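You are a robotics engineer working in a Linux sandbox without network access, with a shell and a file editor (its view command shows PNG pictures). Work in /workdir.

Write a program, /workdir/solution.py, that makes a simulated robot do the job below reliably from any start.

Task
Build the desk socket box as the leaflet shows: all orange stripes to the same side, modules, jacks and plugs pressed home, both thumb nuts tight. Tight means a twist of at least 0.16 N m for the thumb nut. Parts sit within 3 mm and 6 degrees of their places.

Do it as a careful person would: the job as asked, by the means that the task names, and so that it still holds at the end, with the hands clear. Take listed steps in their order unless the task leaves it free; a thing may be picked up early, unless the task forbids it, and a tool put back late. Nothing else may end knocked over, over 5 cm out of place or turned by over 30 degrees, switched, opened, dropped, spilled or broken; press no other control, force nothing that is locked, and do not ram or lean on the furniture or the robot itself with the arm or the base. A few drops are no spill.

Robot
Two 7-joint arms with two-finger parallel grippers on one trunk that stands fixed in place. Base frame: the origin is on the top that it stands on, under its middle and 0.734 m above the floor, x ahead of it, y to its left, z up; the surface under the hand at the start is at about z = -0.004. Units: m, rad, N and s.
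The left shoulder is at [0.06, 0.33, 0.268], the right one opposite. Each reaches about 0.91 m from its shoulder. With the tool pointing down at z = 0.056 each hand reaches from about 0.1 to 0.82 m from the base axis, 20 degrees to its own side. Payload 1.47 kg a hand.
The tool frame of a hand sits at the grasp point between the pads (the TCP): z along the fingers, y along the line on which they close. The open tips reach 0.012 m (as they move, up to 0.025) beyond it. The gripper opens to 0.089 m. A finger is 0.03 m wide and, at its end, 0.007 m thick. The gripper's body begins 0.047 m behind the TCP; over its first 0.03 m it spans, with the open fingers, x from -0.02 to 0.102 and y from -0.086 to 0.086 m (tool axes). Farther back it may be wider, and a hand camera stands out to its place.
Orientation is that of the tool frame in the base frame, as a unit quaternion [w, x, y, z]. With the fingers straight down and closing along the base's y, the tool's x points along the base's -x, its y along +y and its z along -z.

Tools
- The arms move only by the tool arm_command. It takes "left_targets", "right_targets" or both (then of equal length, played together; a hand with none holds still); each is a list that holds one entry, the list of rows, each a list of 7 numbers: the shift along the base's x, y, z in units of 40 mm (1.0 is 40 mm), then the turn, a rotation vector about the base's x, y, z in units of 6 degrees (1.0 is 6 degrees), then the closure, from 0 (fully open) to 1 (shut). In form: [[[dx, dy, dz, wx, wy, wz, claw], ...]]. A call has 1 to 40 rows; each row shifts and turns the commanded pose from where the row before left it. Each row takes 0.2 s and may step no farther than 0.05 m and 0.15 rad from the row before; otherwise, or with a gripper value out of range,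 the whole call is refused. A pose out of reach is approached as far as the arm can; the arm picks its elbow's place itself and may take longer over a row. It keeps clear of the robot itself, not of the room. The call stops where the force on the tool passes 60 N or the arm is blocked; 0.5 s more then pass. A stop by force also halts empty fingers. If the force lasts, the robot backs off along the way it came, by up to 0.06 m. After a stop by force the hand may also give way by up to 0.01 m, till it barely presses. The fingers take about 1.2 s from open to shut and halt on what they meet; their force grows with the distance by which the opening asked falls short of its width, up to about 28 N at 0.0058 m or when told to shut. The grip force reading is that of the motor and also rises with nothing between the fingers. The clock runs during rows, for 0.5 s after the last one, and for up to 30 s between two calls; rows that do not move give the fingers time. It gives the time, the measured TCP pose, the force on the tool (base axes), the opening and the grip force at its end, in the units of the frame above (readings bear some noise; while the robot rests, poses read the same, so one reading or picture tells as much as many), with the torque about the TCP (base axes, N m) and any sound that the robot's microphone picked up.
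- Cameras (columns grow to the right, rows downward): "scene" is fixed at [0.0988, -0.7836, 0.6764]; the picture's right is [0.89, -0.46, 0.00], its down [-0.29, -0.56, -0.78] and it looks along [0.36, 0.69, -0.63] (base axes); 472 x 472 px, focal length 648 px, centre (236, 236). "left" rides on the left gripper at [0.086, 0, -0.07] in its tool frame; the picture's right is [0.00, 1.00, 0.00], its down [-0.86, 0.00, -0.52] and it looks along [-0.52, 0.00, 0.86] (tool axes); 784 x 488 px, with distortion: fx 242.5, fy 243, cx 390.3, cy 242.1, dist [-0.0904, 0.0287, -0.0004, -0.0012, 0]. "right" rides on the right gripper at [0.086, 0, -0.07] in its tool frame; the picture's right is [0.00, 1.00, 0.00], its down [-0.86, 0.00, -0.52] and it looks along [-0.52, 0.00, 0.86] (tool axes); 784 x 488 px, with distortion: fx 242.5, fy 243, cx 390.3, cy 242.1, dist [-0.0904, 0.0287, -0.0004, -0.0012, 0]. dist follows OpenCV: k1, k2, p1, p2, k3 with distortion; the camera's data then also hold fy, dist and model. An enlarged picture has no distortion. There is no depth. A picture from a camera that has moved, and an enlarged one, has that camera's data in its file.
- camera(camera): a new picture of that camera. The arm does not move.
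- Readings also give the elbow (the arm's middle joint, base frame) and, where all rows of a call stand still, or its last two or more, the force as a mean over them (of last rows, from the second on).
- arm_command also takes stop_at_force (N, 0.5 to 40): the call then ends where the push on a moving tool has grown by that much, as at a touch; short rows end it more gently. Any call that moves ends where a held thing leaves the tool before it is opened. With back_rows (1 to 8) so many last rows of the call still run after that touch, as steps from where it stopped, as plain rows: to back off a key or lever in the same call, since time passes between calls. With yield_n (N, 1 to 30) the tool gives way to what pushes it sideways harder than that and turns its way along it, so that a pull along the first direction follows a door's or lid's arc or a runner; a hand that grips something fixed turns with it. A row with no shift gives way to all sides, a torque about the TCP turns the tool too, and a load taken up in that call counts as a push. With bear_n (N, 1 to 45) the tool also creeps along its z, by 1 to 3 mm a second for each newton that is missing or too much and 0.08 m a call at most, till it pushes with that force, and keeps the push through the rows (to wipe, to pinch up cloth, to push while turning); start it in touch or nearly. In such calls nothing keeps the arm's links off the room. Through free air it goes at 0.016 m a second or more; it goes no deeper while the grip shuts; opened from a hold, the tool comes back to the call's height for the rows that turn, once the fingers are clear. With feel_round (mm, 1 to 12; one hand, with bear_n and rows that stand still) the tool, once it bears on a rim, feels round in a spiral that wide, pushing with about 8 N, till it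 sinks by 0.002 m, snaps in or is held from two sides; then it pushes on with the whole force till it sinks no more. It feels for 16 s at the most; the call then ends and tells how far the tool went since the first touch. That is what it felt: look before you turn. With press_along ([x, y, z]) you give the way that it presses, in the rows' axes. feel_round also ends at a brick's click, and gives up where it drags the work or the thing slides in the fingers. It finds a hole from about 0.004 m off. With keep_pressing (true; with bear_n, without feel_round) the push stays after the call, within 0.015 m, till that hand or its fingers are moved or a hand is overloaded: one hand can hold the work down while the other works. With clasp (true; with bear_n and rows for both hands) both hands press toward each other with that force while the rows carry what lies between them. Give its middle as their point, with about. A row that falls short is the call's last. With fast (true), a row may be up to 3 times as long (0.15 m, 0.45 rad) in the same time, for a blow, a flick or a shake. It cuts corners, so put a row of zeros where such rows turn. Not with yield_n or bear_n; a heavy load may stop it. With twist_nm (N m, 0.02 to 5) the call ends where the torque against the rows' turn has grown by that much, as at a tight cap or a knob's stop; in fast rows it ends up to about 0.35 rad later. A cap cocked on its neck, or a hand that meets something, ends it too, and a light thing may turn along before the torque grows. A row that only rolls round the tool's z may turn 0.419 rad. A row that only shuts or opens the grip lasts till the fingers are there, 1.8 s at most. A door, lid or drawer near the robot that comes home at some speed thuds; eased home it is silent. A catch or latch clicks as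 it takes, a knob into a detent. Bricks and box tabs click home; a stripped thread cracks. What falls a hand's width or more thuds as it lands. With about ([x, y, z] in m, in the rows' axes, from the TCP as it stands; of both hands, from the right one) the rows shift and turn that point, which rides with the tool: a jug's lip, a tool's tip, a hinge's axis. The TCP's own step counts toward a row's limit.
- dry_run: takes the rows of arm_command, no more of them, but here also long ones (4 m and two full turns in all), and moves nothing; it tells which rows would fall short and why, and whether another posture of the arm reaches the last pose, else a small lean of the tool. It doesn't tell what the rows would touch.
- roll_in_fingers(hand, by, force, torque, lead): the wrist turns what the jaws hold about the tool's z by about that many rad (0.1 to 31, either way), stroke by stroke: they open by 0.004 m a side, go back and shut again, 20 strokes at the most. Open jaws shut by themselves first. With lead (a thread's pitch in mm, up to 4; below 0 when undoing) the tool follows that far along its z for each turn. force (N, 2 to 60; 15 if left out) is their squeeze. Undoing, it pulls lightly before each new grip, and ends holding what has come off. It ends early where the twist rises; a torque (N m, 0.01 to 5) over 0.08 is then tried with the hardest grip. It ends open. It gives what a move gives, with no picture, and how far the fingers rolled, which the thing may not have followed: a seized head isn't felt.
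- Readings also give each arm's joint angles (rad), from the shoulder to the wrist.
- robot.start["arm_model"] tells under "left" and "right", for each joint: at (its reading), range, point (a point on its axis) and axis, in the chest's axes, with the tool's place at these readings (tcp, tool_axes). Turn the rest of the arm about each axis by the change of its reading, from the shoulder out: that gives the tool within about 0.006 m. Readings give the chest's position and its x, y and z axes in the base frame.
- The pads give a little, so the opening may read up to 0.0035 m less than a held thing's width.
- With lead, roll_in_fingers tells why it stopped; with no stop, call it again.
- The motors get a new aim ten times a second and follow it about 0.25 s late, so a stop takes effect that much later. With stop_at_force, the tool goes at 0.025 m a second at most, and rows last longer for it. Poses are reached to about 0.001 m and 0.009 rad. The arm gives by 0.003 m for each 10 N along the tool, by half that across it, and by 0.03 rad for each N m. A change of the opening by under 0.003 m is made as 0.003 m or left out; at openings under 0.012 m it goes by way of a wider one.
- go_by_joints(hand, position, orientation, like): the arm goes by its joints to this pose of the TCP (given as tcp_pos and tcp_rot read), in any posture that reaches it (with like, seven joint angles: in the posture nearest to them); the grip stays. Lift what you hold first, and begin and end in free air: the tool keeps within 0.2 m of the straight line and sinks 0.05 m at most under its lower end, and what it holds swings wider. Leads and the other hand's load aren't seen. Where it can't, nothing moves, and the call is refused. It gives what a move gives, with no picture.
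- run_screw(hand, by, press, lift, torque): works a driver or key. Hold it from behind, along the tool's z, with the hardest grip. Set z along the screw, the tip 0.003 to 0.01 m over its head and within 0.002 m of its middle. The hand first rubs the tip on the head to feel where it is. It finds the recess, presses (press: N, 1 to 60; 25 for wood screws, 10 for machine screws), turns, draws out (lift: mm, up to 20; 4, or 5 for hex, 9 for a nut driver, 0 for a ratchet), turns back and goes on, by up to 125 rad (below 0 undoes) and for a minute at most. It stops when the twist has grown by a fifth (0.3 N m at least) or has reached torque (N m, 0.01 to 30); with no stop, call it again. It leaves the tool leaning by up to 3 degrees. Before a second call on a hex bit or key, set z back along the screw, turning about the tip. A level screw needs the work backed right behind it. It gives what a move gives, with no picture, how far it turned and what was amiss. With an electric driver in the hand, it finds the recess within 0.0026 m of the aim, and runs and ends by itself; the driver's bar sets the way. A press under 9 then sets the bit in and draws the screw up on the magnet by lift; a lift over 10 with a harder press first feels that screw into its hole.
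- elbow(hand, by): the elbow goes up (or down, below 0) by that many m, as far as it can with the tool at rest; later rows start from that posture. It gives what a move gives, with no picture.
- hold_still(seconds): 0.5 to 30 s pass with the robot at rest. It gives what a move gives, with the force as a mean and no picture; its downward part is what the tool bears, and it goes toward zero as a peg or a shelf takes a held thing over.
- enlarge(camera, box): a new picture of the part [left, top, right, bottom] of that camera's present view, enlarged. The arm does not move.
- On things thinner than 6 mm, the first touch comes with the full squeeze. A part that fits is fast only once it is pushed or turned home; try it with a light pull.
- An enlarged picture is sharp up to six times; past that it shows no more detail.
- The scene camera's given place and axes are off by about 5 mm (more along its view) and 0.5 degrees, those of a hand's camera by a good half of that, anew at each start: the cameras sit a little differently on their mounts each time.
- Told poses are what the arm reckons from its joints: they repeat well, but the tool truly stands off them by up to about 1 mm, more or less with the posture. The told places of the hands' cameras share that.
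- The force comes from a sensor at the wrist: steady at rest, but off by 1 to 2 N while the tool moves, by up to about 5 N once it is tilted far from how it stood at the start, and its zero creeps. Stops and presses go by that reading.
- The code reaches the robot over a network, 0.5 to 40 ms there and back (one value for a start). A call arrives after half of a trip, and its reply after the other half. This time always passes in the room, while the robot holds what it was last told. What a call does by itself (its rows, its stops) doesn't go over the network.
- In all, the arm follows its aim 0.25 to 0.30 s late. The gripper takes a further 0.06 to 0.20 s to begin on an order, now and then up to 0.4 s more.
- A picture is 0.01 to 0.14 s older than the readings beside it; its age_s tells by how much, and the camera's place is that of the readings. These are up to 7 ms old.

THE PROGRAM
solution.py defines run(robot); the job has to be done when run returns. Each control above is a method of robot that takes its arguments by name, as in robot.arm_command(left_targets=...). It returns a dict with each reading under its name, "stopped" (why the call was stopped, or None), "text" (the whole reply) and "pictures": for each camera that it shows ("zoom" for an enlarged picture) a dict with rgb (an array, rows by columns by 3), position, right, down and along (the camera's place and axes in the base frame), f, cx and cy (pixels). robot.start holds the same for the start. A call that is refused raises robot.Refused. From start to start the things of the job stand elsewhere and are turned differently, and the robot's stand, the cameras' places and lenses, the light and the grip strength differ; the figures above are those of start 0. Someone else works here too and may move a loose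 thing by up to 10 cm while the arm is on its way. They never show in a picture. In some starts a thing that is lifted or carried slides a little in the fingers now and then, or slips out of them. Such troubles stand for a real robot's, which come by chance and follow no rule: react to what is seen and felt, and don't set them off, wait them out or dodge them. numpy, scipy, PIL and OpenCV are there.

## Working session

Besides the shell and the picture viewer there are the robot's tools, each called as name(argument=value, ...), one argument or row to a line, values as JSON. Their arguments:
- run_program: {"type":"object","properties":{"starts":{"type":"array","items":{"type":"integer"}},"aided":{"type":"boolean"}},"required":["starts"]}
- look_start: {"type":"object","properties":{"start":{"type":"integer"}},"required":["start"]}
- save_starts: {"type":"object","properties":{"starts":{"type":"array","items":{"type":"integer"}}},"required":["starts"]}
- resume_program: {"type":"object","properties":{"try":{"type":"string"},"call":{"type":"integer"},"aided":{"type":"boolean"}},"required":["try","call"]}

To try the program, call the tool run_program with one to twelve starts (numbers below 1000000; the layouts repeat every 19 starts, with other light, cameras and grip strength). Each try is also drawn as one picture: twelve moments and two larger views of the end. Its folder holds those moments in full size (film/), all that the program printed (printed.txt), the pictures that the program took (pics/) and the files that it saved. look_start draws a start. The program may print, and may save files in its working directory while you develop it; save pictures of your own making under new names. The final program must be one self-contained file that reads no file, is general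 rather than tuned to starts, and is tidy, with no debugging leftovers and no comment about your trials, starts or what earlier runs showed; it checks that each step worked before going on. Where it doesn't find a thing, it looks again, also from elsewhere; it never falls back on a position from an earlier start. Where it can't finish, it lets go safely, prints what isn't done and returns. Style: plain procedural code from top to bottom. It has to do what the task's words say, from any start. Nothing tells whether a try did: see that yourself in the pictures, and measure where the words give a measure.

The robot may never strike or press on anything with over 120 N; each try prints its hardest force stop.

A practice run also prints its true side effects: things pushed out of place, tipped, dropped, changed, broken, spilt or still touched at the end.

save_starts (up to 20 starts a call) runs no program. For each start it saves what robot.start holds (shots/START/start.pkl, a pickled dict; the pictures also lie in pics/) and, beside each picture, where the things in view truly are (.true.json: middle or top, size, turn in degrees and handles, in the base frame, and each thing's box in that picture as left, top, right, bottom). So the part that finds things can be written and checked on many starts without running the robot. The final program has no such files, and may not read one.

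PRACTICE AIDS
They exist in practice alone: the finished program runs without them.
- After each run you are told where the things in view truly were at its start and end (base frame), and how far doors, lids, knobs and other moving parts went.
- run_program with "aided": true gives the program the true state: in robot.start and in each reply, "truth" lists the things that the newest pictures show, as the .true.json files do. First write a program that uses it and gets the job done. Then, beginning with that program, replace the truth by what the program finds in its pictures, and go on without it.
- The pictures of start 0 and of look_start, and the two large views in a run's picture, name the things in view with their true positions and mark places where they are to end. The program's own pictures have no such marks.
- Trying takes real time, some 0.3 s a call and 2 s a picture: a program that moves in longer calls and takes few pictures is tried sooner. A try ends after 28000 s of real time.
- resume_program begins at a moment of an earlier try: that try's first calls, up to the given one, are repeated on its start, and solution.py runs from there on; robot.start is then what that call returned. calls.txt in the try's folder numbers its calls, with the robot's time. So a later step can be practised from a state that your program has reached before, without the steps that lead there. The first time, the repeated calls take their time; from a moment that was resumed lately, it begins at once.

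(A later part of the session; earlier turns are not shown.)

```bash
cd /workdir; cat src/90_job.py; cat src/85_nuts.py
```

```text
# ---------------------------------------------------------------- the job

PATIENCE = 10  # how many setbacks one part may have


def get_bearings(cell):
    """Sees to it that the cameras are calibrated and that the housing's pose is sure; then looks for all the rest."""
    for arm in cell.arms:
        if arm.camera is arm.told_camera:
            park(cell, arm)
            calibrate(cell, arm)
    if cell.leaflet.pose is None:
        find_leaflet(cell)
    if cell.housing.rating < 1:
        search(cell, [cell.housing], 12)
        if cell.housing.pose is None:
            raise Setback("can't find the housing")
        measure_housing(cell)
        search(cell, cell.things, 10)
        log("FOUND", [(t.name, round(float(t.rating), 2)) for t in cell.things])  # dev
        save_state(cell, "survey")  # dev


def free_hands(cell):
    """Draws the hands up out of whatever they were at, and puts down what they hold."""
    for arm in cell.arms:
        if arm.tool[2, 3] < cell.desk + 0.14:
            if not arm.held and arm.width > arm.opening + 2 * MM:
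                set_opening(cell, arm, min(arm.width + 8 * MM, WIDEST))
            if "out of reach" in rise(cell, arm, 0.06)["text"]:
                nudge(cell, arm, 0.08 * unit((0.45, 0.2 * arm.side, 0.3) - arm.tool[:3, 3]), 0.01, stop_at_force=10)
    for arm in cell.arms:
        if arm.held:
            put_down(cell, arm, spot_for_load(cell, arm))


def fetch(cell, part, seat):
    """Gets a part into a hand that can seat it, taking it anew where that is needed; gives the arm and the seat, suitably turned."""
    seats = alike(part, seat)
    for _ in range(6):
        try:
            move = plan_move(cell, part, cell.housing.pose @ seats)
        except Setback:
            make_room(cell, part, cell.housing.pose @ seats)
            raise
        pick(cell, part, move)
        if move.seat is not None:
            return move.arm, seats[move.seat]
        put_down(cell, move.arm, move.goal)
    raise Setback("can't get a good hold on the %s" % part.name)


def place(cell, part, seat):
    """Brings a part from the desk into its seat, far enough to stay there."""
    arm, part.seat = fetch(cell, part, seat)
    for _ in range(3):
        line_up(cell, arm, part.seat)
        cell.heard = ""
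        if (start_nut if part.name == "thumb nut" else insert)(cell, arm, part.seat):
            part.seated = True
            return let_go(cell, arm, 6 * MM)
        rise(cell, arm, part.kind.entry + 0.014 - height_over(cell, arm, part.seat))
    raise Setback("the %s didn't go in" % part.name)


def fit(cell, part, seat):
    """Does all that is still needed to get a part home in its seat."""
    free_hands(cell)
    get_bearings(cell)
    while cramped(cell, cell.housing.pose[None])[0] > 0.012 * (part.setbacks < 3) and cell.housing.setbacks < PATIENCE:
        cell.housing.setbacks += 1
        slide_housing(cell)
        get_bearings(cell)
    log("=====", part.name)  # dev
    clear_seat(cell, part, seat)
    search(cell, [part], 6)
    if part.pose is None:
        raise Setback("can't find the %s" % part.name)
    if not part.seated:
        place(cell, part, seat)
        save_state(cell, "placed " + part.name)  # dev
    if part.name == "thumb nut":
        tighten(cell, part)
    elif part.name == "end cap":
        part.home = True
    else:
        press(cell, part)
    move_housing(cell, cell.housing.pose)


def part_for(cell, name, seat):
    """The part that sits in a seat already, or else the nearest loose one of that name."""
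    def distance(part):
        if part.seated:
            return -1 if np.allclose(part.seat[:3, 3], seat[:3, 3]) else np.inf
        if part.pose is None or cell.housing.pose is None:
            return 9 + part.setbacks
        return np.linalg.norm(part.pose[:3, 3] - (cell.housing.pose @ seat)[:3, 3]) + 0.3 * part.setbacks
    return min((part for part in cell.parts if part.name == name), key=distance)


def do_step(cell, step):
    """Fits the parts of one of the leaflet's steps; one that gives trouble waits for the others. Tells whether all are home."""
    while True:
        todo = [(part_for(cell, name, seat), seat) for name, seat in step]
        part, seat = min(todo, key=lambda job: (job[0].home, not job[0].seated, job[0].setbacks // 3))
        if part.home or part.setbacks >= PATIENCE:
            return part.home
        try:
            fit(cell, part, seat)
            for arm in cell.arms:
                arm.failed.clear()
            save_state(cell, "done " + part.name)  # dev
        except Exception as setback:
            log("SETBACK", setback, "" if isinstance(setback, Setback) else traceback.format_exc())  # dev
            print("At the %s: %s" % (part.name, setback))
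            part.setbacks += 1
            if part.seat is not None:
                cell.housing.rating = min(cell.housing.rating, SURE)
            save_state(cell, "setback " + part.name)  # dev


def withdraw(cell):
    """Lets go of everything and takes the hands clear of the work."""
    for _ in range(5):
        try:
            free_hands(cell)
            for arm in cell.arms:
                park(cell, arm)
            return
        except Exception as setback:
            print("While withdrawing:", setback)


def run(robot):
    cell = new_cell(robot)
    for step in STEPS:
        if not do_step(cell, step):
            break
    dev_end(cell)  # dev
    withdraw(cell)
    undone = [part.name for part in cell.parts if not part.home]
    print("Not done: " + ", ".join(undone) if undone else "The socket box is built.")
# ---------------------------------------------------------------- the thumb nuts

NUT_GRIP = 4.5 * MM  # how far down a nut the finger tips take it
NUT_WIDTH, NUT_OPENING = 0.024, 0.031
SNUG, TIGHT, AMPLE = 0.13, 0.2, 0.26  # N m; a nut counts as tight with a reserve over the 0.16 asked for
LEAD = 1 * MM / (2 * np.pi)  # for each radian
START_TURN = 60 * DEG


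def turning_pose(cell, seat, yaw, shift, height):
    """The tool on a nut at this height over its seat, shifted along the fingers' width."""
    level_of_tool = seat[:3, 3] + Z * (max(height, 0.5 * MM) + SHAPES["thumb nut"]["hi"][2] - NUT_GRIP + tip_of(NUT_WIDTH))
    return cell.housing.pose @ pose(turn(Z * yaw) @ DOWN, level_of_tool) @ pose(place=X * shift)


def longest_stroke(cell, nut, seat):
    """The arm, the shift and the yaws of the longest clockwise stroke in which the hand keeps off everything."""
    yaws, found = -np.arange(0, 360, 5) * DEG, []
    for shift in (0, -9 * MM, 9 * MM):
        tools = np.array([turning_pose(cell, seat, yaw, shift, 0) for yaw in yaws])
        grasps = Record(poses=tools, widths=np.full(len(yaws), NUT_WIDTH), groups=np.arange(len(yaws)))
        for arm, costs in zip(cell.arms, hold_costs(cell, nut, pose()[None], grasps, NUT_OPENING - NUT_WIDTH, 1 * MM)[0]):
            for first, yaw in enumerate(yaws):
                free = np.roll(costs, -first)[:49]
                steps = (np.logical_and.accumulate(free < 3).sum() - 1) // 6 * 6
                found += [(steps - free[:steps + 1].mean() - 200 * abs(shift), arm, shift, yaw + yaws[:steps + 1])] * bool(steps > 0)
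    if not found:
        raise Setback("there is no room to turn the nut")
    return max(found, key=lambda stroke: stroke[0])[1:]


def nut_height(cell, arm, nut, seat):
    """Sees how high the nut stands on its stud."""
    view = look_at_seat(cell, arm, seat, nut)
    home = cell.housing.pose @ seat
    guesses = [home @ pose(turn(Z * yaw * DEG), Z * height * MM) for yaw in (0, 10, 20) for height in (1, 5)]
    t, share = max((fit_pose(view, nut.shape, guess, (1 * MM, 1 * MM, 3 * MM, 0, 0, 6 * DEG), (0.2 * MM, 0.2 * MM, 0.01, 0, 0, 0.3)) for guess in guesses), key=lambda fit: fit[1])
    log("nut seen", share, (inverse(home) @ t)[:3, 3] / MM, turn_between(home, t)[2] / DEG % 30)  # dev
    if share < 0.45:
        lose(nut)
        raise Setback("the nut isn't on its stud")
    nut.pose = t
    return t[2, 3] - home[2, 3]


def start_nut(cell, arm, seat):
    """Sets the held nut on its stud and turns it under a light push; tells whether it then stands a pull."""
    unloaded = arm.force
    glide(cell, arm, *[over_seat(cell, arm, seat, height) for height in (10 * MM, 2 * MM)], stride=1.3 * MM, stop_at_force=5)
    log("nut touch", (inverse(cell.housing.pose @ seat) @ arm.tool @ arm.in_hand)[:3, 3] / MM, arm.force - unloaded)  # dev
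    if not 4.3 * MM < height_over(cell, arm, seat) < 10 * MM:
        view_of(cell, arm, around(arm.held.shape, arm.tool @ arm.in_hand, 20 * MM))  # dev
        return False
    axis = (arm.tool @ arm.in_hand)[:3, 3]
    glide(cell, arm, *[nudged(arm.tool, np.r_[0, 0, -3 * MM, 0, 0, -angle], axis) for angle in np.linspace(0, START_TURN, 8)], stride=1.6 * MM)
    nudge(cell, arm, Z * 6 * MM, 1.6 * MM)
    pull = unloaded[2] - arm.force[2]
    log("nut pull", pull, (inverse(cell.housing.pose @ seat) @ arm.tool @ arm.in_hand)[:3, 3] / MM)  # dev
    nudge(cell, arm, -Z * 3 * MM, 1.6 * MM)
    return pull > 2


def grip_nut(cell, arm):
    set_opening(cell, arm, 0)
    if abs(arm.width - NUT_WIDTH) > 3 * MM:
        raise Setback("the fingers missed the nut")


def wrench(cell, arm, nut, sweep, bear):
    """Turns a snug nut on in small steps and never back, bearing down on it so that the housing stays put.
    Gives the angle turned and the greatest twist that the nut stood up to."""
    force, moment, housing, axis, greatest = arm.force, arm.moment, cell.housing.pose, nut.pose[:3, 3], 0.0
    grip_nut(cell, arm)
    poses = [nudged(arm.tool, np.r_[0, 0, 0, 0, 0, -angle], axis) for angle in np.arange(0, sweep + DEG, 3 * DEG)]
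    nudge(cell, arm, -Z * bear, 2 * MM)
    for before, after in zip(poses, poses[1:]):
        command(cell, arm, rows_through(before, [after], arm.opening, 0.045))
        twist = (arm.moment - moment + np.cross(arm.tool[:3, 3] - axis, arm.force - force))[2]
        log("wrench", turn_between(poses[0], arm.tool)[2] / DEG, twist, arm.force - force, arm.width / MM, (arm.tool[:3, 3] - after[:3, 3]) / MM)  # dev
        if SNUG - 0.03 < twist < greatest + 0.02:
            look_at_seat(cell, arm, nut.seat, nut)
        greatest = max(greatest, twist)
        if greatest > AMPLE or abs(turn_between(housing, cell.housing.pose)[2]) > 2 * DEG:
            break
    nudge(cell, arm, Z * bear, 2 * MM)
    return -turn_between(poses[0], arm.tool)[2], greatest


def tighten(cell, nut):
    """Screws a started nut down stroke by stroke till it is snug, and then wrenches it tight."""
    seat = nut.seat
    arm, shift, yaws = longest_stroke(cell, nut, seat)
    log("strokes", arm.hand, shift, yaws[[0, -1]] / DEG)  # dev
    reach(cell, arm, turning_pose(cell, seat, yaws[0], shift, 0.02), NUT_OPENING)
    height, snug, unseen, bear = 0.0, False, np.inf, 4 * MM
    for _ in range(int(12 * 2 * np.pi / np.ptp(yaws))):
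        if unseen > 6 or snug:
            height, unseen = nut_height(cell, arm, nut, seat), 0.0
        angles = np.arange(0, np.ptp(yaws) + DEG, 7.5 * DEG)
        poses = [turning_pose(cell, seat, yaws[0] - angle, shift, height - LEAD * angle) for angle in angles]
        if off_by(arm.tool, poses[0]) > 1.5 * MM:
            glide(cell, arm, poses[0], stride=4 * MM, stop_at_force=6)
        if snug and height < 1.2 * MM:
            done, twist = wrench(cell, arm, nut, min(np.ptp(yaws), 45 * DEG), bear)
            nut.home, snug = twist > TIGHT, twist > SNUG
            bear += 4 * MM * snug
        else:
            grip_nut(cell, arm)
            snug = bool(glide(cell, arm, *poses[1:], twist_nm=SNUG if height < 1.6 * MM else AMPLE)["stopped"])
            done = angles[np.argmin([off_by(arm.tool, t) for t in poses])]
            log("stroke", done / DEG, snug, height / MM, arm.force, arm.moment[2], arm.width / MM, DEV["reply"][arm.hand + "_grip_force"])  # dev
        height, unseen = height - LEAD * done, unseen + done
        set_opening(cell, arm, NUT_OPENING)
        if nut.home or bear > 13 * MM:
            break
        back = [turning_pose(cell, seat, yaws[0] - angle, shift, height) for angle in np.linspace(done, 0, int(done / 0.39) + 2)[1:]]
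        command(cell, arm, rows_through(arm.tool, back, arm.opening, 0.045, 0.44), fast=True)
    log("tightened", nut.home, height / MM)  # dev
    rise(cell, arm, 0.03)
    if not nut.home:
        raise Setback("the nut isn't tight")
    look_at_seat(cell, arm, seat, nut)
```

```bash
cd /workdir; cat src/25_parts.py; cat src/50_motion.py
```

```text
# ---------------------------------------------------------------- the kit

PITCH, DECK, FLOOR, STUD = 48.0, 45.5, 5.0, 158.6  # housing: bay to bay, top face, top of the foot plate, middle to stud
LEAFLET_LEAN = 30 * DEG
IN_STAND = 15 * MM  # how high over the desk the stick light stands in its slot


def module_shape(paint, *face):
    return shape_of(4, block(20.3, 20.3, (0, 24), "black", 0.3, weight=0.7), block(22.5, 22.5, (24, 32), paint, 0.8),
                    marking((0, -19.2), (20, 2), 32, "orange", paint, weight=1.5), *face)


def socket_shape(paint):
    return module_shape(paint, *[opening((x, 2), 2.3, 32, 1.1, "hole", paint, 8) for x in (-9.5, 9.5)])


def outlet_shape(paint):
    return module_shape(paint, *[opening((x, 2), (7.5, 8.3), 32, 1, "hole", paint) for x in (-10.5, 10.5)])


def jack_shape(paint):
    mouth = marking((0, 0), (5.73, 4.08), 24, "hole", "desk", weight=0.8)["edges"]
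    return shape_of(2, block(7.3, 8.1, (0, 15), paint, 0.4), block(8.5, 9.5, (15, 24), paint, 0.7), dict(edges=mouth))


def cap_shape():
    """An end cap, whose ribs stand out a little beyond its edges; it is the same either way up."""
    body = dict(block((-9.9, 25.2), 32.9, (0, 40), "black"), edges=block((-9.9, 23.9), 32.9, (0, 40), "black", 0.3)["edges"])
    shape = shape_of(4, body, bore(3.5, 40, "black", 2))
    return dict(shape, rests=shape["rests"][:-1])


def pin_shape(x):
    sides = block((x - 1.9, x + 1.9), 1.9, (-1, 22), "pin", 2, weight=2.5)["edges"]
    tip = [edge(a, b, -Z, out, np.zeros(3), weight=4) for a, b, out in outline((x, 0), 0.7, 0, 4)]
    return dict(block((x - 2, x + 2), 2, (0, 20), "pin"), edges=sides + tip)


def nut_shape():
    shape = shape_of(3, disc(12.4, (5.7, 14), "brass"), disc(8, (0, 5.7), "brass", "brass", True), bore(3.4, 14, "hole", 1))
    rests = ((0, 0, 0), (49, 0, 5.1), (49, 15, 5.2), (90, 0, 12), (90, 15, 12.2), (180, 0, 14))
    return dict(shape, rests=[pose(turn(Y * tilt * DEG) @ turn(Z * spin * DEG), Z * height * MM) for tilt, spin, height in rests])


def plug_shape(paint, x, y, top, sheen, port, port_paint):
    """A plug; its sheen makes it look smaller by that much."""
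    edges = block(x - 0.6 * sheen, y - sheen, (19, top - 1.4 * sheen), paint, 2.9)["edges"] + marking((0, 0), port, top, port_paint, paint, weight=2.5)["edges"]
    return shape_of(3, dict(block(x, y, (19, top), paint), edges=edges), pin_shape(-9.5), pin_shape(9.5))


def light_shape():
    """The stick light, whose upright edges are rounder than the others."""
    edges = [block(10.4, 4.85, (11.4, 46.4), "green", bevel)["edges"] for bevel in (1.2, 2)]
    body = dict(block(10, 5, (12, 46), "green"), edges=edges[0][:8] + edges[1][8:])
    return shape_of(2, body, block(7, 3.5, (45.4, 47.9), "pin", 1, "green"), block(6, 2.25, (0, 12), "pin"))


def housing_shape():
    bays = [opening(((i - 2.5) * PITCH, 0), 20.85, DECK, 1.45, "steel", "steel", weight=0.7) for i in range(6)]
    studs = [block((x - 3, x + 3), 3, (FLOOR, 54), "steel", 3, "grey", 0.4) for x in (-STUD, STUD)]
    return shape_of(8, block(186, 38, (0, FLOOR), "black", weight=0.7), block(148.1, 32.9, (FLOOR, DECK), "steel", 0.4, weight=0.7),
                    marking((0, -28.5), (145.1, 2.5), DECK, "orange", "steel", weight=1.5), *bays, *studs)


def leaflet_shape():
    rules = [edge((x, 0, 12), (x, 0, 265), -Y, X, np.zeros(3), 0, True, 0.5) for x in (-101, 0, 101)]
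    return shape_of(20, block(211, (0, 3), (1, 302), "print"), dict(edges=rules))


SHAPES = {
    "housing": housing_shape(),
    "leaflet": leaflet_shape(),
    "stand": shape_of(6, block(95, 25, (0, 27), "wood")),
    "switch module": module_shape("white", block(9, (-9, 16), (32, 34.8), "red", 0.8, "white")),
    "white socket module": socket_shape("white"),
    "red socket module": socket_shape("red"),
    "charging module": module_shape("black", opening((0, 8), (6.25, 2.55), 32, 1, "hole", "black"), opening((0, -4), (4.3, 1.55), 32, 1, "hole", "black")),
    "data module": outlet_shape("grey"),
    "phone module": outlet_shape("blue"),
    **{paint + " jack": jack_shape(paint) for paint in ("yellow", "green", "purple", "red")},
    "end cap": cap_shape(),
    "thumb nut": nut_shape(),
    "charger": plug_shape("white", 18, 13, 61, 0.1, (4.3, 1.55), "hole"),
    "adaptor": plug_shape("black", 20, 15, 69, 0.4, (4.8, 2), "white"),
    "stick light": light_shape(),
}


def kind(paints, lies, grip, turns, entry, proud, guided):
    """How a part shows and usually lies, the box to hold it by, in how many turns it is the same,
    and how far above its seat it enters, is best let go, and may be let go."""
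    return Record(paints=paints, lies=lies, grip=grip, turns=turns, entry=entry * MM, proud=proud * MM, guided=guided * MM, grasps=None)


MODULES = {"switch module": "white", "white socket module": "white", "red socket module": "red",
           "charging module": "black", "data module": "black", "phone module": "blue"}
JACKS = ("yellow jack", "green jack", "purple jack", "red jack")
KINDS = {
    **{name: kind((paint, "orange", "black"), Z, 1, 1, 24, 6, 15) for name, paint in MODULES.items()},
    **{name: kind(name.split()[:1], X, 1, 2, 15, 6, 10) for name in JACKS},
    "end cap": kind(("black",), Z, 0, 1, 49, -1, 1.5),
    "thumb nut": kind(("yellow",), Z, 0, 12, 9, 5.5, 7.7),
    "charger": kind(("white",), Y, 0, 2, 19, 8, 13),
    "adaptor": kind(("black",), Y, 0, 2, 19, 8, 13),
    "stick light": kind(("green",), Y, 0, 2, 10, 0, 7),
}


def in_bay(bay, x, y, z):
    """A place on a seated module, in the housing's frame."""
    return pose(place=np.array([(bay - 2.5) * PITCH + x, y, DECK - 24 + z]) * MM)


def on_stud(end, z):
    return pose(turn(Z * np.pi * (end < 0)).round(), np.array([end * STUD, 0, z]) * MM)


# the leaflet's steps: what goes where, in the frame of the housing, whose stripe is at -y like those of the modules
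STEPS = [
    [(name, in_bay(bay, 0, 0, 0)) for bay, name in enumerate(MODULES)],
    [(name, in_bay(4 + i // 2, 21 * (i % 2) - 10.5, 2, 17)) for i, name in enumerate(JACKS)],
    [("end cap", on_stud(end, FLOOR)) for end in (-1, 1)],
    [("thumb nut", on_stud(end, FLOOR + 40)) for end in (-1, 1)],
    [("charger", in_bay(1, 0, 2, 13)), ("adaptor", in_bay(2, 0, 2, 13)), ("stick light", in_bay(3, 0, 8, 22))],
]


def new_thing(name, margin):
    return Record(name=name, shape=SHAPES[name], kind=KINDS.get(name), pose=None, rating=0.0, margin=margin, seated=False, home=False, seat=None,
                  last_seen=None, setbacks=0)
# ---------------------------------------------------------------- moving

DOWN = np.diag([-1.0, 1.0, -1.0])
BERTH = 0.016  # how far a travelling arm keeps off things
CLUTTER = 0.055  # how high a thing may stand that has been moved unseen


class Setback(Exception):
    """A step didn't go as planned."""


def note(cell, reply):
    """Takes over the readings of a reply, and what was heard; a pop, as of a part coming out, voids the snaps before it."""
    for arm in cell.arms:
        read = {key[len(arm.hand) + 1:]: np.array(value) for key, value in reply.items() if key.startswith(arm.hand + "_")}
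        arm.tool = pose(Rotation.from_quat(np.roll(read["tcp_rot"], -1)).as_matrix(), read["tcp_pos"])
        arm.q, arm.force, arm.moment, arm.width = read["joint angles"], read["force"], read["moment"], float(read["gripper_width"])
    sounds = "".join(text for text in reply["text"].splitlines() if text.startswith("heard"))
    cell.heard = (cell.heard + sounds).split("pop")[-1]
    log(reply)  # dev
    for arm in cell.arms:
        if arm.held and arm.width < arm.grip_width - 6 * MM:
            part, arm.held = arm.held, None
            part.last_seen = arm.tool[:3, 3] * (1, 1, 0)
            raise Setback("the %s slipped out of the fingers" % part.name)
    return reply


def rows_through(start, poses, opening, stride, swing=0.145):
    """Rows for straight lines through the poses, in steps of at most a stride and a swing."""
    rows = []
    for a, b in zip([start, *poses], poses):
        shift, spin = b[:3, 3] - a[:3, 3], turn_between(a, b)
        count = int(max(np.linalg.norm(shift) / stride, np.linalg.norm(spin) / swing)) + 1
        rows += [[*(shift / count / 0.04), *(spin / count / (6 * DEG)), claw_for(opening)]] * count
    return [[float(v) for v in row] for row in rows]


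def claw_for(opening):
    return float(np.clip(1 - opening / WIDEST, 0, 1))


def command(cell, arm, rows, **options):
    for first in range(0, len(rows), 40):
        reply = note(cell, cell.robot.arm_command(**{arm.hand + "_targets": [rows[first:first + 40]]}, **options))
        if reply["stopped"]:
            break
    return reply


def stay(cell, arm, count, **options):
    return command(cell, arm, [[0.0] * 6 + [claw_for(arm.opening)]] * count, **options)


def nudge(cell, arm, shift, stride, **options):
    """Shifts the commanded pose, wherever a load has pushed the tool."""
    return command(cell, arm, rows_through(pose(), [pose(place=shift)], arm.opening, stride), **options)


def set_opening(cell, arm, opening):
    if abs(opening - arm.opening) > 1e-4:
        arm.opening = opening
        stay(cell, arm, 1)


def glide(cell, arm, *poses, stride=0.045, **options):
    return command(cell, arm, rows_through(arm.tool, poses, arm.opening, stride), **options)


def off_by(a, b):
    """A distance between two poses, in which a radian counts as ten centimetres."""
    return np.linalg.norm(a[:3, 3] - b[:3, 3]) + 0.1 * np.linalg.norm(turn_between(a, b))


def line(a, b, count):
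    """Poses on the straight way from a to b."""
    spin = turn_between(a, b)
    return np.array([pose(turn(spin * s) @ a[:3, :3], a[:3, 3] * (1 - s) + b[:3, 3] * s) for s in np.linspace(0, 1, count)])


def room_on(arm, tools, q, boxes, opening):
    """The least gap of the arm, the hand and its load at each of some poses."""
    gap = np.minimum(np.min([hand_gaps(tools, w, boxes) for w in {arm.width, opening}], 0), arm_gaps(arm, q, boxes))
    return np.minimum(gap, load_gaps(tools, arm.held.shape, arm.in_hand, boxes)) if arm.held else gap


def keeps_clear(arm, tools, q, boxes, opening):
    """Whether the arm and its load stay off everything on a way; near its ends, as far off as they are there."""
    gap = room_on(arm, tools, q, boxes, opening)
    gone = 0.1 * np.cumsum([0] + [off_by(a, b) for a, b in zip(tools, tools[1:])])
    return (gap >= np.minimum(BERTH, np.minimum(gap[0] + gone, gap[-1] + gone[-1] - gone) - 2 * MM)).all()


def swings_clear(arm, a, b, boxes, opening):
    """Whether the joints can turn evenly from one posture to another, with the tool near the straight line."""
    q = np.linspace(a, b, int(np.abs(b - a).max() / 0.04) + 2)
    tools = tools_at(arm, q)
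    stray = tools[:, :3, 3] - np.linspace(tools[0, :3, 3], tools[-1, :3, 3], len(q))
    return np.linalg.norm(stray, axis=1).max() < 0.17 and stray[:, 2].min() > -0.04 and keeps_clear(arm, tools, q, boxes, opening)


def lifts(arm, t, q, boxes, opening):
    """Poses straight over t that the arm gets to from there, and their joint angles."""
    tools = np.array([shifted(t, Z * height) for height in np.arange(0, 0.34, 0.015)])
    joints, slack = joints_for(arm, tools, q)
    gap = room_on(arm, tools, joints, boxes, opening)
    good = np.logical_and.accumulate((slack > min(0.03, max(slack[0] - 0.01, -0.5))) & (gap > min(0, gap[0] - 2 * MM)))
    return tools[good], joints[good]


def way(cell, arm, target, q, boxes, opening, floor):
    """The quickest clear way to the target: straight up, across by the joints from stop to stop, straight down."""
    places = [arm.shoulder * (1, 1, 0) + turn(Z * -arm.side * bearing) @ (radius, 0, height)
              for bearing in np.arange(-1.2, 1.6, 0.45) for radius in (0.25, 0.34, 0.45) for height in (0.2, 0.37)]
    vias = joints_for(arm, np.array([pose(DOWN, place) for place in places]))[0]
    vias[:, 6] = (arm.q[6] + q[6]) / 2
    ups, downs = lifts(arm, arm.tool, arm.q, boxes, opening), lifts(arm, target, q, boxes, opening)
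    stops, joints = (np.concatenate(lists) for lists in zip(ups, (tools_at(arm, vias), vias), downs))
    good = room_on(arm, stops, joints, [floor], opening) > BERTH - 4 * MM
    good[len(ups[0]):][:len(vias)] = room_on(arm, tools_at(arm, vias), vias, boxes, opening) > BERTH
    times = np.zeros((len(stops) + 2,) * 2)
    times[:-2, :-2] = (1 + np.abs(joints[:, None] - joints).max(2) + 0.2 * cell.dice.random(len(stops))) * good * good[:, None]
    times[-2, :len(ups[0])] = 0.01 + 5 * (ups[0][:, 2, 3] - arm.tool[2, 3])
    times[len(stops) - len(downs[0]):-2, -1] = 0.01 + 5 * (downs[0][:, 2, 3] - target[2, 3])
    checked = set()
    for _ in range(400):
        before, path = dijkstra(times, indices=len(stops), return_predecessors=True)[1], [len(stops) + 1]
        while path[0] >= 0:
            path.insert(0, before[path[0]])
        path = path[2:-1]
        if not path:
            break
        for a, b in zip(path, path[1:]):
            if (a, b) not in checked and not swings_clear(arm, joints[a], joints[b], boxes + [floor], opening):
                times[np.ix_(*[np.nonzero(np.linalg.norm(stops[:, :3, 3] - stops[i, :3, 3], axis=1) < 0.02)[0] for i in (a, b)])] = 0
                break
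            checked.add((a, b))
        else:
            return stops[path], joints[path]
    arm.failed.append(target)
    raise Setback("found no clear way for the %s arm" % arm.hand)


def by_joints(cell, arm, target, q):
    """Goes to a posture by the joints; where the robot refuses that, by rows along the same way if those get there."""
    quaternion = np.roll(Rotation.from_matrix(target[:3, :3]).as_quat(), 1)
    try:
        return note(cell, cell.robot.go_by_joints(hand=arm.hand, position=target[:3, 3].tolist(), orientation=quaternion.tolist(), like=q.tolist()))
    except cell.robot.Refused:
        rows = rows_through(arm.tool, [*tools_at(arm, np.linspace(arm.q, q, 8)[1:-1]), target], arm.opening, 0.045)
        trial = cell.robot.dry_run(**{arm.hand + "_targets": [rows[:40]]})
        log("refused", arm.hand, "from", arm.tool[:3, 3], arm.q, "to", target[:3, 3], q, traceback.format_exc().split("\n")[-2], trial["text"][-150:])  # dev
        return trial if "would fall short" in trial["text"] else command(cell, arm, rows)


def arrived(arm, reply, target, within=6 * MM):
    if reply["stopped"] or off_by(arm.tool, target) > within:
        arm.failed.append(target)
        raise Setback("the %s arm didn't arrive: %s" % (arm.hand, reply["stopped"]))


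def travel(cell, arm, target, opening=None):
    """Takes the tool to a pose in free air, and then sets the opening of empty fingers."""
    q, slack = joints_for(arm, target[None])
    if slack[0] < 0:
        raise Setback("a pose is out of the %s arm's reach" % arm.hand)
    opening = arm.opening if opening is None else opening
    width, other = arm.width if arm.held else opening, other_of(cell, arm)
    boxes, floor = obstacles(cell) + arm_solids(other, other.q) + [desk_top(cell, 0)], desk_top(cell, CLUTTER)
    far = bool(np.linalg.norm(arm.tool[:2, 3] - target[:2, 3]) > 0.03)
    straight = line(arm.tool, target, 16), np.linspace(arm.q, q[0], 16)
    if np.abs(q[0] - arm.q).max() > 0.5 or far and room_on(arm, *straight, [floor], width).min() < 0 or not keeps_clear(arm, *straight, boxes, width):
        stops, joints = way(cell, arm, target, q[0], boxes, width, floor)
        if stops[0][2, 3] > arm.tool[2, 3] + 4 * MM:
            arrived(arm, glide(cell, arm, stops[0]), stops[0])
        for stop, angles in zip(stops[1:], joints[1:]):
            arrived(arm, by_joints(cell, arm, stop, angles), stop)
        log("travel", arm.hand, len(stops), "level", stops[-1][2, 3], "planned", joints[-1], "off", np.abs(arm.q - joints[-1]).max())  # dev
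    if off_by(arm.tool, target) > 1 * MM or opening != arm.opening:
        arm.opening = opening
        arrived(arm, glide(cell, arm, target), target)
```

```bash
cd /workdir; cat dev/I; cat dev/T; for r in runs/037_start* runs/042_start*; do awk -v r=$r '/=====/{p=$0} /pushed|felt|inserted/{ if ($0 ~ /inserted/) {ins=$0; shown=0} else if ($0 !~ /heard|text/) { if(!shown){print r, p; print "   ", substr(ins,1,120); shown=1}; print "   ", substr($0,1,120)} }' $r/log.txt; done | head -120
```

```text
#!/usr/bin/env python3
"""I run word: insertions"""
import sys,re,glob
def c(l): return re.sub(r'(\.\d)\d+',r'\1',re.sub(r' +',' ',l[7:])).replace('[ ','[').replace(' ]',']')
for r in sorted(glob.glob('/workdir/runs/%s*'%sys.argv[1])):
  L=open(r+'/log.txt').read().split('\n'); cur=''
  for i,l in enumerate(L):
    if '=====' in l: cur=l
    if 'lined up' in l and re.search(sys.argv[2],cur):
        prev=[x for x in L[max(0,i-14):i] if 'seat seen' in x][-1]
        out=[]
        for x in L[i+1:i+14]:
            if re.search('STATE|seat seen|load',x): break
            if re.search('inserted|pushed|felt',x): out.append(re.sub(r'\] \[.*',']',c(x)).replace('inserted','i').replace('pushed','p').replace('felt','f'))
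        print(r[-2:],l[:6],cur.split()[2][:3],c(prev)[10:13],c(l).split('lean')[1],' '.join(out))
#!/usr/bin/env python3
"""T run t0 t1 [width] [all]: the log between two times"""
import sys,glob,re
r=sorted(glob.glob('/workdir/runs/%s*'%sys.argv[1]),key=len)[0]; w=int(sys.argv[4]) if len(sys.argv)>4 else 150; pics=[]
for l in open(r+'/log.txt'):
    try: t=float(l[:6])
    except ValueError: pass
    if not float(sys.argv[2])<=t<=float(sys.argv[3]): continue
    l=re.sub(r' +',' ',l.strip()); l=re.sub(r'; the commanded pose.*','',l); l=l.replace(': the force on the tool changed by as much as was asked',' TOUCH'); l=re.sub(r' \([a-z]* hand\)','',l); l=re.sub(r'(\.\d\d)\d+',r'\1',l) if 'travel' not in l and 'search' not in l and 'refused' not in l else l; l=l.replace('[ ','[').replace(' ]',']')
    l=re.sub(r'hardest press of base, trunk or arm so far: \d+ N( \| )?','',l)
    if l.rstrip().endswith('>>'): continue
    if ' picture ' in l: pics.append(l.split()[2]); continue
    if len(sys.argv)<6 and re.search('blob| check| long| travel |STATE',l): continue
    print(l[:w]+(' {p%s}'%','.join(pics) if pics else '')); pics=[]
runs/037_start63  198.1 ===== red socket module
     220.0 inserted [-0.012  0.257 21.116] [-0.2  0.3 -0.3]
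     222.9 pushed [-0.141  0.021  5.017] [-0.1  1.5 -0.7]
runs/037_start63  370.4 ===== yellow jack
     466.0 inserted [ 0.113  0.499 12.616] [-0.4  0.4  0.9]
     467.5 pushed [ 0.115  0.399 12.616] [-0.3  0.4  0.5]
     476.3 felt [-0.619  1.499  4.567] [-0.6  0.2  1.4]
runs/037_start63  497.2 ===== green jack
     542.6 inserted [-0.25  -0.696 13.41 ] [-0.5  0.8  0.6]
     544.1 pushed [-0.252 -0.596 13.31 ] [-0.3  0.7  0.8]
     547.3 felt [-0.741 -0.384  4.675] [ 0.8 -0.2  1.8]
runs/037_start63  636.3 ===== red jack
     732.5 inserted [ 0.095 -0.215 13.017] [-0.8  1.   0.5]
     734.0 pushed [ 0.093 -0.115 13.117] [-0.6  0.8  1. ]
     737.5 felt [-1.115 -0.503  4.803] [0.3 0.4 1.7]
runs/037_start63  755.0 ===== end cap
     784.1 inserted [ 1.378  0.285 39.632] [-0.6  0.6  1.1]
     785.5 pushed [ 1.374  0.264 39.602] [-0.1  0.2  0.7]
     792.2 felt [ 0.929 -0.336 -0.071] [ 0.2  0.1 -0.3]
runs/037_start63  798.3 ===== end cap
     820.4 inserted [ 1.538 -0.088 40.644] [-0.4 -0.1  0.6]
     822.0 pushed [ 1.61  -0.322 40.635] [ 0.1 -0.4  0.7]
     830.0 felt [ 1.21  -0.31   0.735] [-0.1 -0.4  1. ]
runs/037_start63 1315.5 ===== adaptor
    1381.7 inserted [-0.288  0.846 14.612] [ 1.3 -0.8  0.7]
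    1383.6 pushed [-0.249  0.577 10.953] [ 2.6  0.6 -6.1]
runs/037_start63 1404.7 ===== stick light
    1425.8 inserted [-0.071  0.463  8.21 ] [-0.1 -0.1  1.1]
    1427.6 pushed [-0.071  0.463  8.21 ] [-0.4  0.   0.9]
    1437.2 felt [-0.029  0.192  4.512] [-0.6  0.5  0.1]
runs/037_start64   97.8 ===== switch module
     118.7 inserted [ 0.193  0.239 21.138] [-0.3  0.  -0.5]
     121.4 pushed [0.387 0.239 4.739] [-0.2  0.1 -0.2]
runs/037_start64  260.6 ===== data module
     290.2 inserted [ 0.277  0.487 21.106] [ 0.   0.1 -0.1]
     292.9 pushed [-0.123  0.186  4.806] [ 0.1 -0.1  0. ]
runs/037_start64  440.1 ===== green jack
     532.8 inserted [-0.32  -0.239 12.264] [0.1 0.7 1. ]
     534.4 pushed [-0.12  -0.139 12.464] [-0.1  0.7  0.8]
     543.3 felt [-0.779  0.303  4.672] [0.2 0.2 1.1]
runs/037_start64  563.7 ===== purple jack
     620.1 inserted [ 0.072  0.227 10.738] [0.  3.5 8.3]
     621.5 pushed [ 0.117 -0.028  5.336] [-2.1  5.5 10.9]
runs/037_start64  642.2 ===== red jack
     717.1 inserted [ 0.601 -0.353 12.926] [0.2 0.5 1.1]
     719.0 pushed [ 0.501 -0.253 12.926] [0.2 0.8 1.1]
     730.9 felt [ 1.635 -6.259 10.447] [-1.2  1.6  3.3]
     732.8 pushed [ 1.48  -6.306  5.252] [-4.8  6.5 13.5]
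runs/037_start64  755.6 ===== end cap
     809.9 inserted [ 1.988  0.469 40.473] [ 0.2 -1.1  0.6]
     811.6 pushed [ 1.986  0.569 40.473] [ 0.1 -1.1  1. ]
     819.8 felt [1.593 0.159 0.457] [ 0.  -0.9  0.3]
runs/037_start64 1362.8 ===== charger
    1413.9 inserted [-1.184  0.093 13.793] [-0.9 -1.3  3.3]
    1415.5 pushed [-0.7    0.304  7.193] [-0.8 -1.7  6.3]
runs/037_start65  103.4 ===== switch module
     125.1 inserted [-0.308 -0.137 22.177] [-0.2  0.1 -0.4]
     128.0 pushed [-0.4   -0.127  4.677] [-0.3  0.2 -0.1]
runs/037_start65  382.1 ===== yellow jack
     436.9 inserted [ 0.634  0.625 12.266] [-0.6  3.8 10.2]
     438.7 pushed [ 0.38   0.77  11.765] [0.6 0.3 0.1]
     441.6 felt [0.151 1.077 3.471] [1.2 0.3 0.9]
runs/037_start65  639.5 ===== red jack
     686.7 inserted [-0.19   0.45  12.676] [ 0.  -0.3 -0.2]
     688.4 pushed [-0.152  0.399  6.171] [ 0.3 -2.1  3.1]
runs/037_start65  705.0 ===== end cap
     760.7 inserted [ 1.181  0.059 39.804] [ 0.5 -1.3  0.9]
     762.3 pushed [ 1.675  0.407 39.309] [ 0.3 -0.7 -0.1]
     781.8 felt [ 0.759 -1.053 -4.215] [-5.6  1.8 13.3]
runs/037_start65  788.2 ===== end cap
     853.6 inserted [ 1.429  0.275 40.254] [-1.1  0.6  0.9]
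     855.0 pushed [ 1.403  0.301 40.282] [-0.6  0.3  1. ]
     860.2 felt [ 1.534 -0.289 -0.263] [-0.6  0.   0.9]
runs/037_start65 1639.7 ===== stick light
    1667.1 inserted [-0.19   0.362 11.611] [-0.6 -0.2  0.9]
    1668.6 pushed [-0.208  0.263 11.611] [-0.8 -0.3  1.6]
    1673.0 felt [1.18  0.239 2.006] [-0.2  0.1  1.3]
runs/037_start66  489.5 ===== green jack
     541.4 inserted [ 0.202  0.02  13.527] [-0.2  1.2  0.5]
     543.3 pushed [ 0.544 -0.066 13.321] [ 0.   0.1 -0.2]
     549.3 felt [0.262 0.511 5.015] [-0.4 -0.2  0.5]
runs/037_start66  768.6 ===== end cap
     791.4 inserted [ 1.856 -0.479 41.282] [-0.1 -0.7  0.9]
     793.0 pushed [ 1.784 -1.075 40.282] [ 0.2 -0.9 -0.4]
     812.6 felt [ 4.288 -1.887 -0.648] [-2.3 -3.4  8. ]
runs/037_start66  818.9 ===== end cap
     842.0 inserted [ 1.323  0.687 40.974] [-0.5  0.7  0.1]
     843.6 pushed [ 1.212  0.762 40.926] [ 0.1 -0.1 -0.2]
     851.3 felt [1.338 3.382 1.221] [-0.1 -0.3  0.3]
runs/037_start67   97.4 ===== switch module
     125.2 inserted [ 0.248 -0.031 22.042] [-0.5 -0.1  0.9]
     126.7 pushed [ 0.148 -0.034 21.942] [-1.2  0.4  1.2]
     130.1 felt [0.034 0.66  1.342] [-0.3  0.1  1.4]
runs/037_start67  271.8 ===== data module
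     299.9 inserted [-0.274 -0.44  21.449] [-0.3 -0.3 -0.9]
     302.7 pushed [-0.081 -0.136  5.549] [-0.5 -0.3 -0.4]
runs/037_start67  468.2 ===== green jack
     529.6 inserted [-0.034 -0.033 12.991] [-0.2  0.7 -0.4]
     531.5 pushed [-0.134 -0.035 12.691] [-0.1  0.1 -0.8]
     534.3 felt [-0.182  0.329 -0.502] [ 0.  -0.1  0. ]
runs/037_start67  653.9 ===== red jack
     711.3 inserted [-0.147 -0.282 12.466] [-0.7  1.  -0.4]
     713.1 pushed [-0.147 -0.282 12.466] [-0.7  0.9 -0.2]
     716.6 felt [-0.328  0.1   -0.778] [ 0.4 -0.4  0.5]
runs/037_start67  774.6 ===== end cap
     798.1 inserted [ 1.173  0.573 39.989] [-0.7 -0.4  0.1]
     799.5 pushed [ 1.175  0.54  39.989] [-0.9 -0.2  0.3]
     804.6 felt [-0.277  0.483 40.004] [-0.5 -0.9  0.2]
     811.6 felt [ 0.382 -0.142 -0.09 ] [-0.1 -0.2  0. ]
runs/037_start67  817.2 ===== end cap
     849.4 inserted [ 0.997 -0.005 40.076] [ 0.  -2.  -0.5]
     851.1 pushed [ 1.06  -0.552 39.886] [-0.5 -0.3  0. ]
     854.9 felt [ 0.099 -0.306 -0.182] [-0.5  0.6  0.1]
runs/037_start67 1347.6 ===== charger
    1415.3 inserted [-0.222  0.484 13.38 ] [-0.6  0.3  2.4]
    1416.8 pushed [-0.226  0.714  8.077] [-0.6  1.6  5.4]
runs/037_start67 1540.3 ===== stick light
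    1560.3 inserted [ 0.209  0.529 10.932] [ 0.8  0.  -1.1]
    1561.8 pushed [ 0.107  0.627 11.032] [ 0.5 -0.2 -0.6]
    1571.1 felt [0.598 0.458 5.322] [ 1.8 -0.5 -1. ]
```

```bash
cd /workdir; dev/I 042 "charger|adaptor"; echo; dev/I 037 "charger|adaptor"
```

```text
46 1561.7 cha 0.8  50.0 i [0.1 0.9 13.8] p [0.2 0.7 11.8]
46 1620.5 ada 0.7  25.0 i [-0.1 0.9 9.0]
48 1383.2 cha 0.9  20.2 i [-0.5 -0.1 8.8]
48 1455.3 ada 0.9  18.1 i [-0.0 -0.1 14.5] p [-0.0 -0.0 7.6]
55 1346.1 cha 0.7  19.8 i [-0.3 -0.5 11.5]
55 1395.2 ada 0.8  45.0 i [0.2 -0.5 13.7] p [0.1 -0.6 10.5]
56 1421.1 cha 0.9  45.0 i [-0.0 0.2 7.9]
56 1500.4 ada 0.8  20.1 i [0.3 -1.1 12.4]
69 1364.2 cha 0.9  45.2 i [0.7 0.0 8.8]
69 1464.5 ada 0.9  25.0 i [-0.7 -0.2 9.1]
70 1453.6 cha 0.9  45.4 i [-0.2 0.2 10.7]
70 1530.0 ada 0.9  45.3 i [0.0 -0.0 10.9]
72 1437.2 cha 0.8  44.7 i [-0.4 0.0 10.0]
72 1488.4 ada 0.9  46.0 i [-0.1 -0.9 13.4] p [-0.0 0.3 9.5]
77 1363.6 cha 0.9  64.4 i [-0.4 -0.0 13.9] p [0.1 0.1 11.0]
77 1422.3 ada 0.8  55.8 i [-0.2 -0.2 9.1]
78 1382.7 cha 0.9  49.9 i [0.0 -1.6 8.7]
78 1456.0 ada 0.8  19.8 i [0.5 -1.2 11.1]
80 1512.3 cha 0.9  45.5 i [0.1 0.2 10.1]
80 1591.7 ada 0.8  19.9 i [0.2 0.8 13.5] p [0.8 3.1 7.2]
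81 1594.6 cha 0.9  45.5 i [-0.6 -0.3 13.5] p [-0.3 -0.2 6.9]
81 1655.7 ada 0.8  25.3 i [0.3 1.0 9.5]
90 1470.4 cha 0.9  46.3 i [-0.2 0.3 14.3] p [-0.1 0.2 14.3] p [-0.5 0.7 14.2] p [-0.9 0.0 14.5]
90 1483.1 cha 0.9  46.4 i [0.6 0.4 14.4] p [0.3 0.7 14.3] p [0.1 0.0 14.5] p [-0.0 0.5 14.3]
90 1495.8 cha 0.9  46.6 i [0.6 0.3 14.6] p [0.7 -0.0 14.5] p [0.4 0.1 14.5] p [0.0 0.7 14.5]
90 1568.8 cha 0.9  46.7 i [0.0 0.2 14.1] p [0.1 0.5 14.1] p [-0.1 0.3 14.2] p [0.2 0.4 14.1]
90 1580.5 cha 0.9  47.1 i [-0.4 -0.2 14.3] p [-1.0 0.2 14.2] p [-0.4 -0.4 14.3] p [-0.6 0.2 14.2]
90 1592.8 cha 0.9  47.0 i [0.1 0.3 13.9] p [-0.1 0.6 13.9] p [0.0 0.2 13.9] p [0.1 0.7 13.9]
90 1665.2 cha 0.9  50.3 i [-0.4 0.2 10.0]
90 1753.2 ada 0.8  20.1 i [-0.2 1.0 19.6] p [0.0 1.2 19.6] f [4.2 -0.1 12.4]

63 1294.9 cha 0.9  49.9 i [0.0 0.1 8.2]
63 1378.8 ada 0.9  19.9 i [-0.2 0.8 14.6] p [-0.2 0.5 10.9]
64 1411.0 cha 0.9  49.6 i [-1.1 0.0 13.7] p [-0.7 0.3 7.1]
64 1501.4 ada 0.9  20.1 i [0.0 0.8 9.6]
65 1481.4 cha 0.8  64.7 i [-0.3 0.3 8.8]
65 1617.9 ada 1.0  45.0 i [0.3 0.0 8.8]
66 1452.8 cha 1.0  46.8 i [0.5 0.4 10.3]
66 1531.2 ada 0.7  25.1 i [-0.3 -0.6 9.4]
67 1412.3 cha 0.8  19.9 i [-0.2 0.4 13.3] p [-0.2 0.7 8.0]
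67 1514.1 ada 0.8  25.0 i [0.5 -0.8 12.8]
68 1325.3 cha 0.9  20.1 i [-0.3 0.4 9.8]
68 1370.2 ada 0.8  20.5 i [0.1 -0.4 13.9] p [-0.0 -0.6 7.6]
71 1476.1 cha 0.9  49.5 i [-0.6 0.1 9.6]
71 1558.0 ada 0.8  21.1 i [0.7 0.2 19.7] p [0.6 -0.1 19.7] f [3.4 -0.5 4.5]
73 1359.5 cha 0.8  49.9 i [0.3 0.1 10.3]
73 1409.6 ada 0.8  20.1 i [0.3 -1.1 8.7]
74 1292.0 cha 0.7  20.2 i [0.2 -0.6 12.2]
74 1337.3 ada 0.9  44.8 i [0.1 -0.6 16.8] p [0.6 -0.8 9.3]
75 1422.4 cha 0.9  50.0 i [0.2 -0.2 9.7]
75 1503.7 ada 0.8  19.3 i [-0.5 0.7 13.2] p [-0.4 0.8 6.9]
76 1501.9 cha 0.9  49.9 i [-0.7 0.0 14.4] p [-0.7 0.1 13.0] p [-0.8 0.4 6.0]
76 1586.7 ada 0.9  19.9 i [0.3 0.9 9.7]
79 1869.0 cha 0.9  50.0 i [-0.2 -0.4 8.7]
79 1946.6 ada 0.9  20.3 i [-0.7 -0.3 14.5] p [0.5 -0.7 9.4]
```

```bash
cd /workdir; dev/T 042_start81 1150 1260 170 | head -70
```

```text
1151.9 >> stopped in row 26: the torque grew by the amount asked
1151.9 stroke 187.5 True 0.45 [0.6 0.6 -0.2] -0.18 23.6 27.8
1155.1 seat seen 0.52 [-0.12 0.06 0.59] -0.01 {p140}
1155.1 nut seen 0.83 [-0.27 -0.34 0.02] 29.01
1161.5 wrench -2.42 -0.00 [-3.2 2.8 8.2] 24.0 [0.1 -0.38 -0.2]
1162.3 wrench -5.18 0.12 [-2.8 2.2 6.3] 23.6 [0.2 -0.77 -0.5]
1163.0 wrench -8.34 0.20 [-2. 0.6 5.5] 24.0 [0.00 -0.65 -0.7]
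1163.7 wrench -11.18 0.25 [-2.1 0. 4.6] 24.0 [0.00 -0.84 -0.8]
1164.4 wrench -14.02 0.28 [-2.4 0.1 5.1] 24.0 [0.00 -0.72 -0.9]
1167.0 tightened True -0.01
1168.2 seat seen 0.64 [-0.28 -0.46 -0.10] -0.71 {p141}
1174.2 ===== thumb nut
1174.2 plan thumb nut 4.30 direct 4.30 here 1.43 there 2.71
1187.7 inspect thumb nut -> thumb nut 0.87 0.87 0.87 [-0.09 -0.00 0.26] [0.03 -0.42 -0.14] {p142,143}
1193.2 gripped thumb nut 24.4 of 24.2 off [0.22 0.24 0.06] [0.16 0.03 0.23] [0.5 -0.4 -0.1] 28.1
1194.6 load thumb nut 0.87 [0.11 0.00 0.15] [0.02 -0.06 -0.00] or 0.88 [-0.39 0.01 0.61] -0.99 {p144}
1200.6 load thumb nut 0.89 [0.00 -0.00 -0.00] [0.01 -0.03 -0.00] or 0.88 [-0.04 -0.00 0.04] -0.25 {p145}
1200.6 seat seen 0.76 [1.47 1.18 -0.12] 0.27 {p146}
1205.2 >> stopped in row 9 TOUCH
1205.2 nut touch [0.22 -0.66 6.95] [-0.1 -0.2 0.9]
1210.2 nut pull -0.2 [-0.25 -0.56 9.88]
1214.5 load thumb nut 0.10 [0.04 -0.00 0.03] [-0.00 -0.02 0.00] or 0.46 [0.49 -0.23 6.35] 0.41 {p147}
1214.5 SLID
1214.5 seat seen 0.66 [-0.03 0.22 0.20] 0.01 {p148}
1219.2 load thumb nut 0.42 [0.01 0.05 0.00] [0.01 -0.01 0.00] or 0.45 [0.44 0.04 -0.43] 0.13 {p149}
1219.2 seat seen 0.69 [-0.10 0.32 0.00] 0.08 {p150}
1227.7 nut touch [-0.15 0.37 2.51] [0. 0. 0.]
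1229.3 load thumb nut 0.42 [-0. -0.00 -0.00] [0.00 -0.00 0.00] or 0.46 [0.49 -0.00 -0.53] 0.33 {p151,152}
1229.3 seat seen 0.66 [0.19 0.11 -0.41] -0.06 {p153}
1237.7 nut touch [0.76 -0.16 1.83] [-0.1 -0.1 0.2]
1238.8 SETBACK the thumb nut didn't go in {p154}
1245.1 load thumb nut 0.37 [-0.04 0.01 -0.03] [-0.00 -0.00 -0.] or 0.42 [-0.72 0.22 0.66] -0.69 {p155}
1249.2 put down thumb nut -2.47 [0.4 -0.4 -0.6] {p156}
1253.6 housing [322.87 -189.66 -4.03] [-0.01 0.30 -86.40] 0.88 {p157}
```

```bash
cd /workdir; dev/T 042_start81 1253 1400 170 | head -50; dev/V 042_start81 4 0.5 145 146 147 148 152 154 157 158
```

```text
1253.6 housing [322.87 -189.66 -4.03] [-0.01 0.30 -86.40] 0.88 {p157}
1260.6 housing [323.38 -189.60 -4.00] [0.04 0.24 -86.41] 0.88 {p158}
1260.6 FOUND [('housing', 1.0), ('leaflet', 0.0), ('stand', 0.95), ('switch module', 0.5), ('white socket module', 0.5), ('red socket module', 0.5), ('charging module', 0
1269.8 ===== thumb nut
1269.8 plan thumb nut 4.27 direct 4.27 here 1.43 there 2.67
1275.6 inspect thumb nut -> thumb nut 0.92 0.92 0.92 [0.42 0.14 0.47] [-0.07 0.41 0.32] {p159,160}
1281.0 gripped thumb nut 23.6 of 24.2 off [-0.13 0.46 -1.06] [-0.13 -0.22 -0.11] [0.2 -0.3 0.1] 28.2
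1282.3 load thumb nut 0.79 [-0.12 0.02 -0.11] [-0.00 -0.02 0.00] or 0.80 [-0.58 0.05 0.25] -0.50 {p161}
1285.8 load thumb nut 0.80 [-0.02 0.00 -0.00] [0.00 -0.04 0.00] or 0.83 [-0.45 -0.01 0.35] -0.56 {p162}
1285.8 seat seen 0.74 [0.38 0.97 0.07] -0.00 {p163}
1289.6 >> stopped in row 6 TOUCH
1289.6 nut touch [-0.26 -1.16 6.23] [-0.9 0.3 -0.4]
1294.6 nut pull 8.6 [-0.93 -1.21 7.89]
1299.4 strokes right -0.00 [-320. -380.]
1305.7 seat seen 0.84 [-1.46 -0.86 -0.20] -0.24 {p164}
1305.7 nut seen 0.85 [-0.19 -0.03 6.17] 27.57
1310.4 stroke 60.0 False 6.16 [1.5 -0.5 0.] 0.01 24.0 27.7
1316.1 stroke 60.0 False 6.00 [0.3 1.8 2.9] 0.03 24.8 27.7
1321.5 stroke 60.0 False 5.83 [-0.1 -0.5 0.2] 0.02 24.8 27.9
1327.0 stroke 60.0 False 5.66 [2.5 1. -0.1] 0.02 23.6 28.1
1332.2 stroke 60.0 False 5.50 [2.1 1.7 -0.1] 0.01 24.8 28.3
1337.7 stroke 60.0 False 5.33 [-0.3 -0.3 -0.1] 0.02 24.8 28.0
1339.7 seat seen 0.83 [-0. -0.09 -0.12] -0.02 {p165}
1339.7 nut seen 0.81 [-0.14 -0.02 5.13] 21.41
1343.4 stroke 60.0 False 5.13 [1.5 -2.7 0.] -0.01 23.6 28.0
1349.5 stroke 60.0 False 4.97 [-1.5 -0.3 0.2] 0.0 24.8 27.8
1355.0 stroke 60.0 False 4.80 [2.4 2.1 -0.1] 0.02 24.8 27.7
1360.4 stroke 60.0 False 4.63 [1.2 -4.5 0.] 0.01 23.6 28.0
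1366.9 stroke 60.0 False 4.47 [-1. 4.3 0.1] 0.02 24.8 28.3
1373.8 stroke 60.0 False 4.30 [-0.4 -0.3 -0.2] 0.02 24.8 27.6
1376.0 seat seen 0.85 [0.31 0.08 -0.11] -0.02 {p166}
1376.0 nut seen 0.74 [-0.13 -0.04 4.09] 25.28
1380.2 stroke 60.0 False 4.09 [-0.4 0.1 -0.4] 0.03 23.6 28.0
1386.4 stroke 60.0 False 3.93 [-1.2 0.7 0.4] 0.0 24.8 27.7
1391.6 stroke 60.0 False 3.76 [-1.5 0. 0.5] 0.01 24.8 27.8
1398.2 stroke 60.0 False 3.59 [-0.2 -4. -0.1] 0.03 23.6 28.0
```

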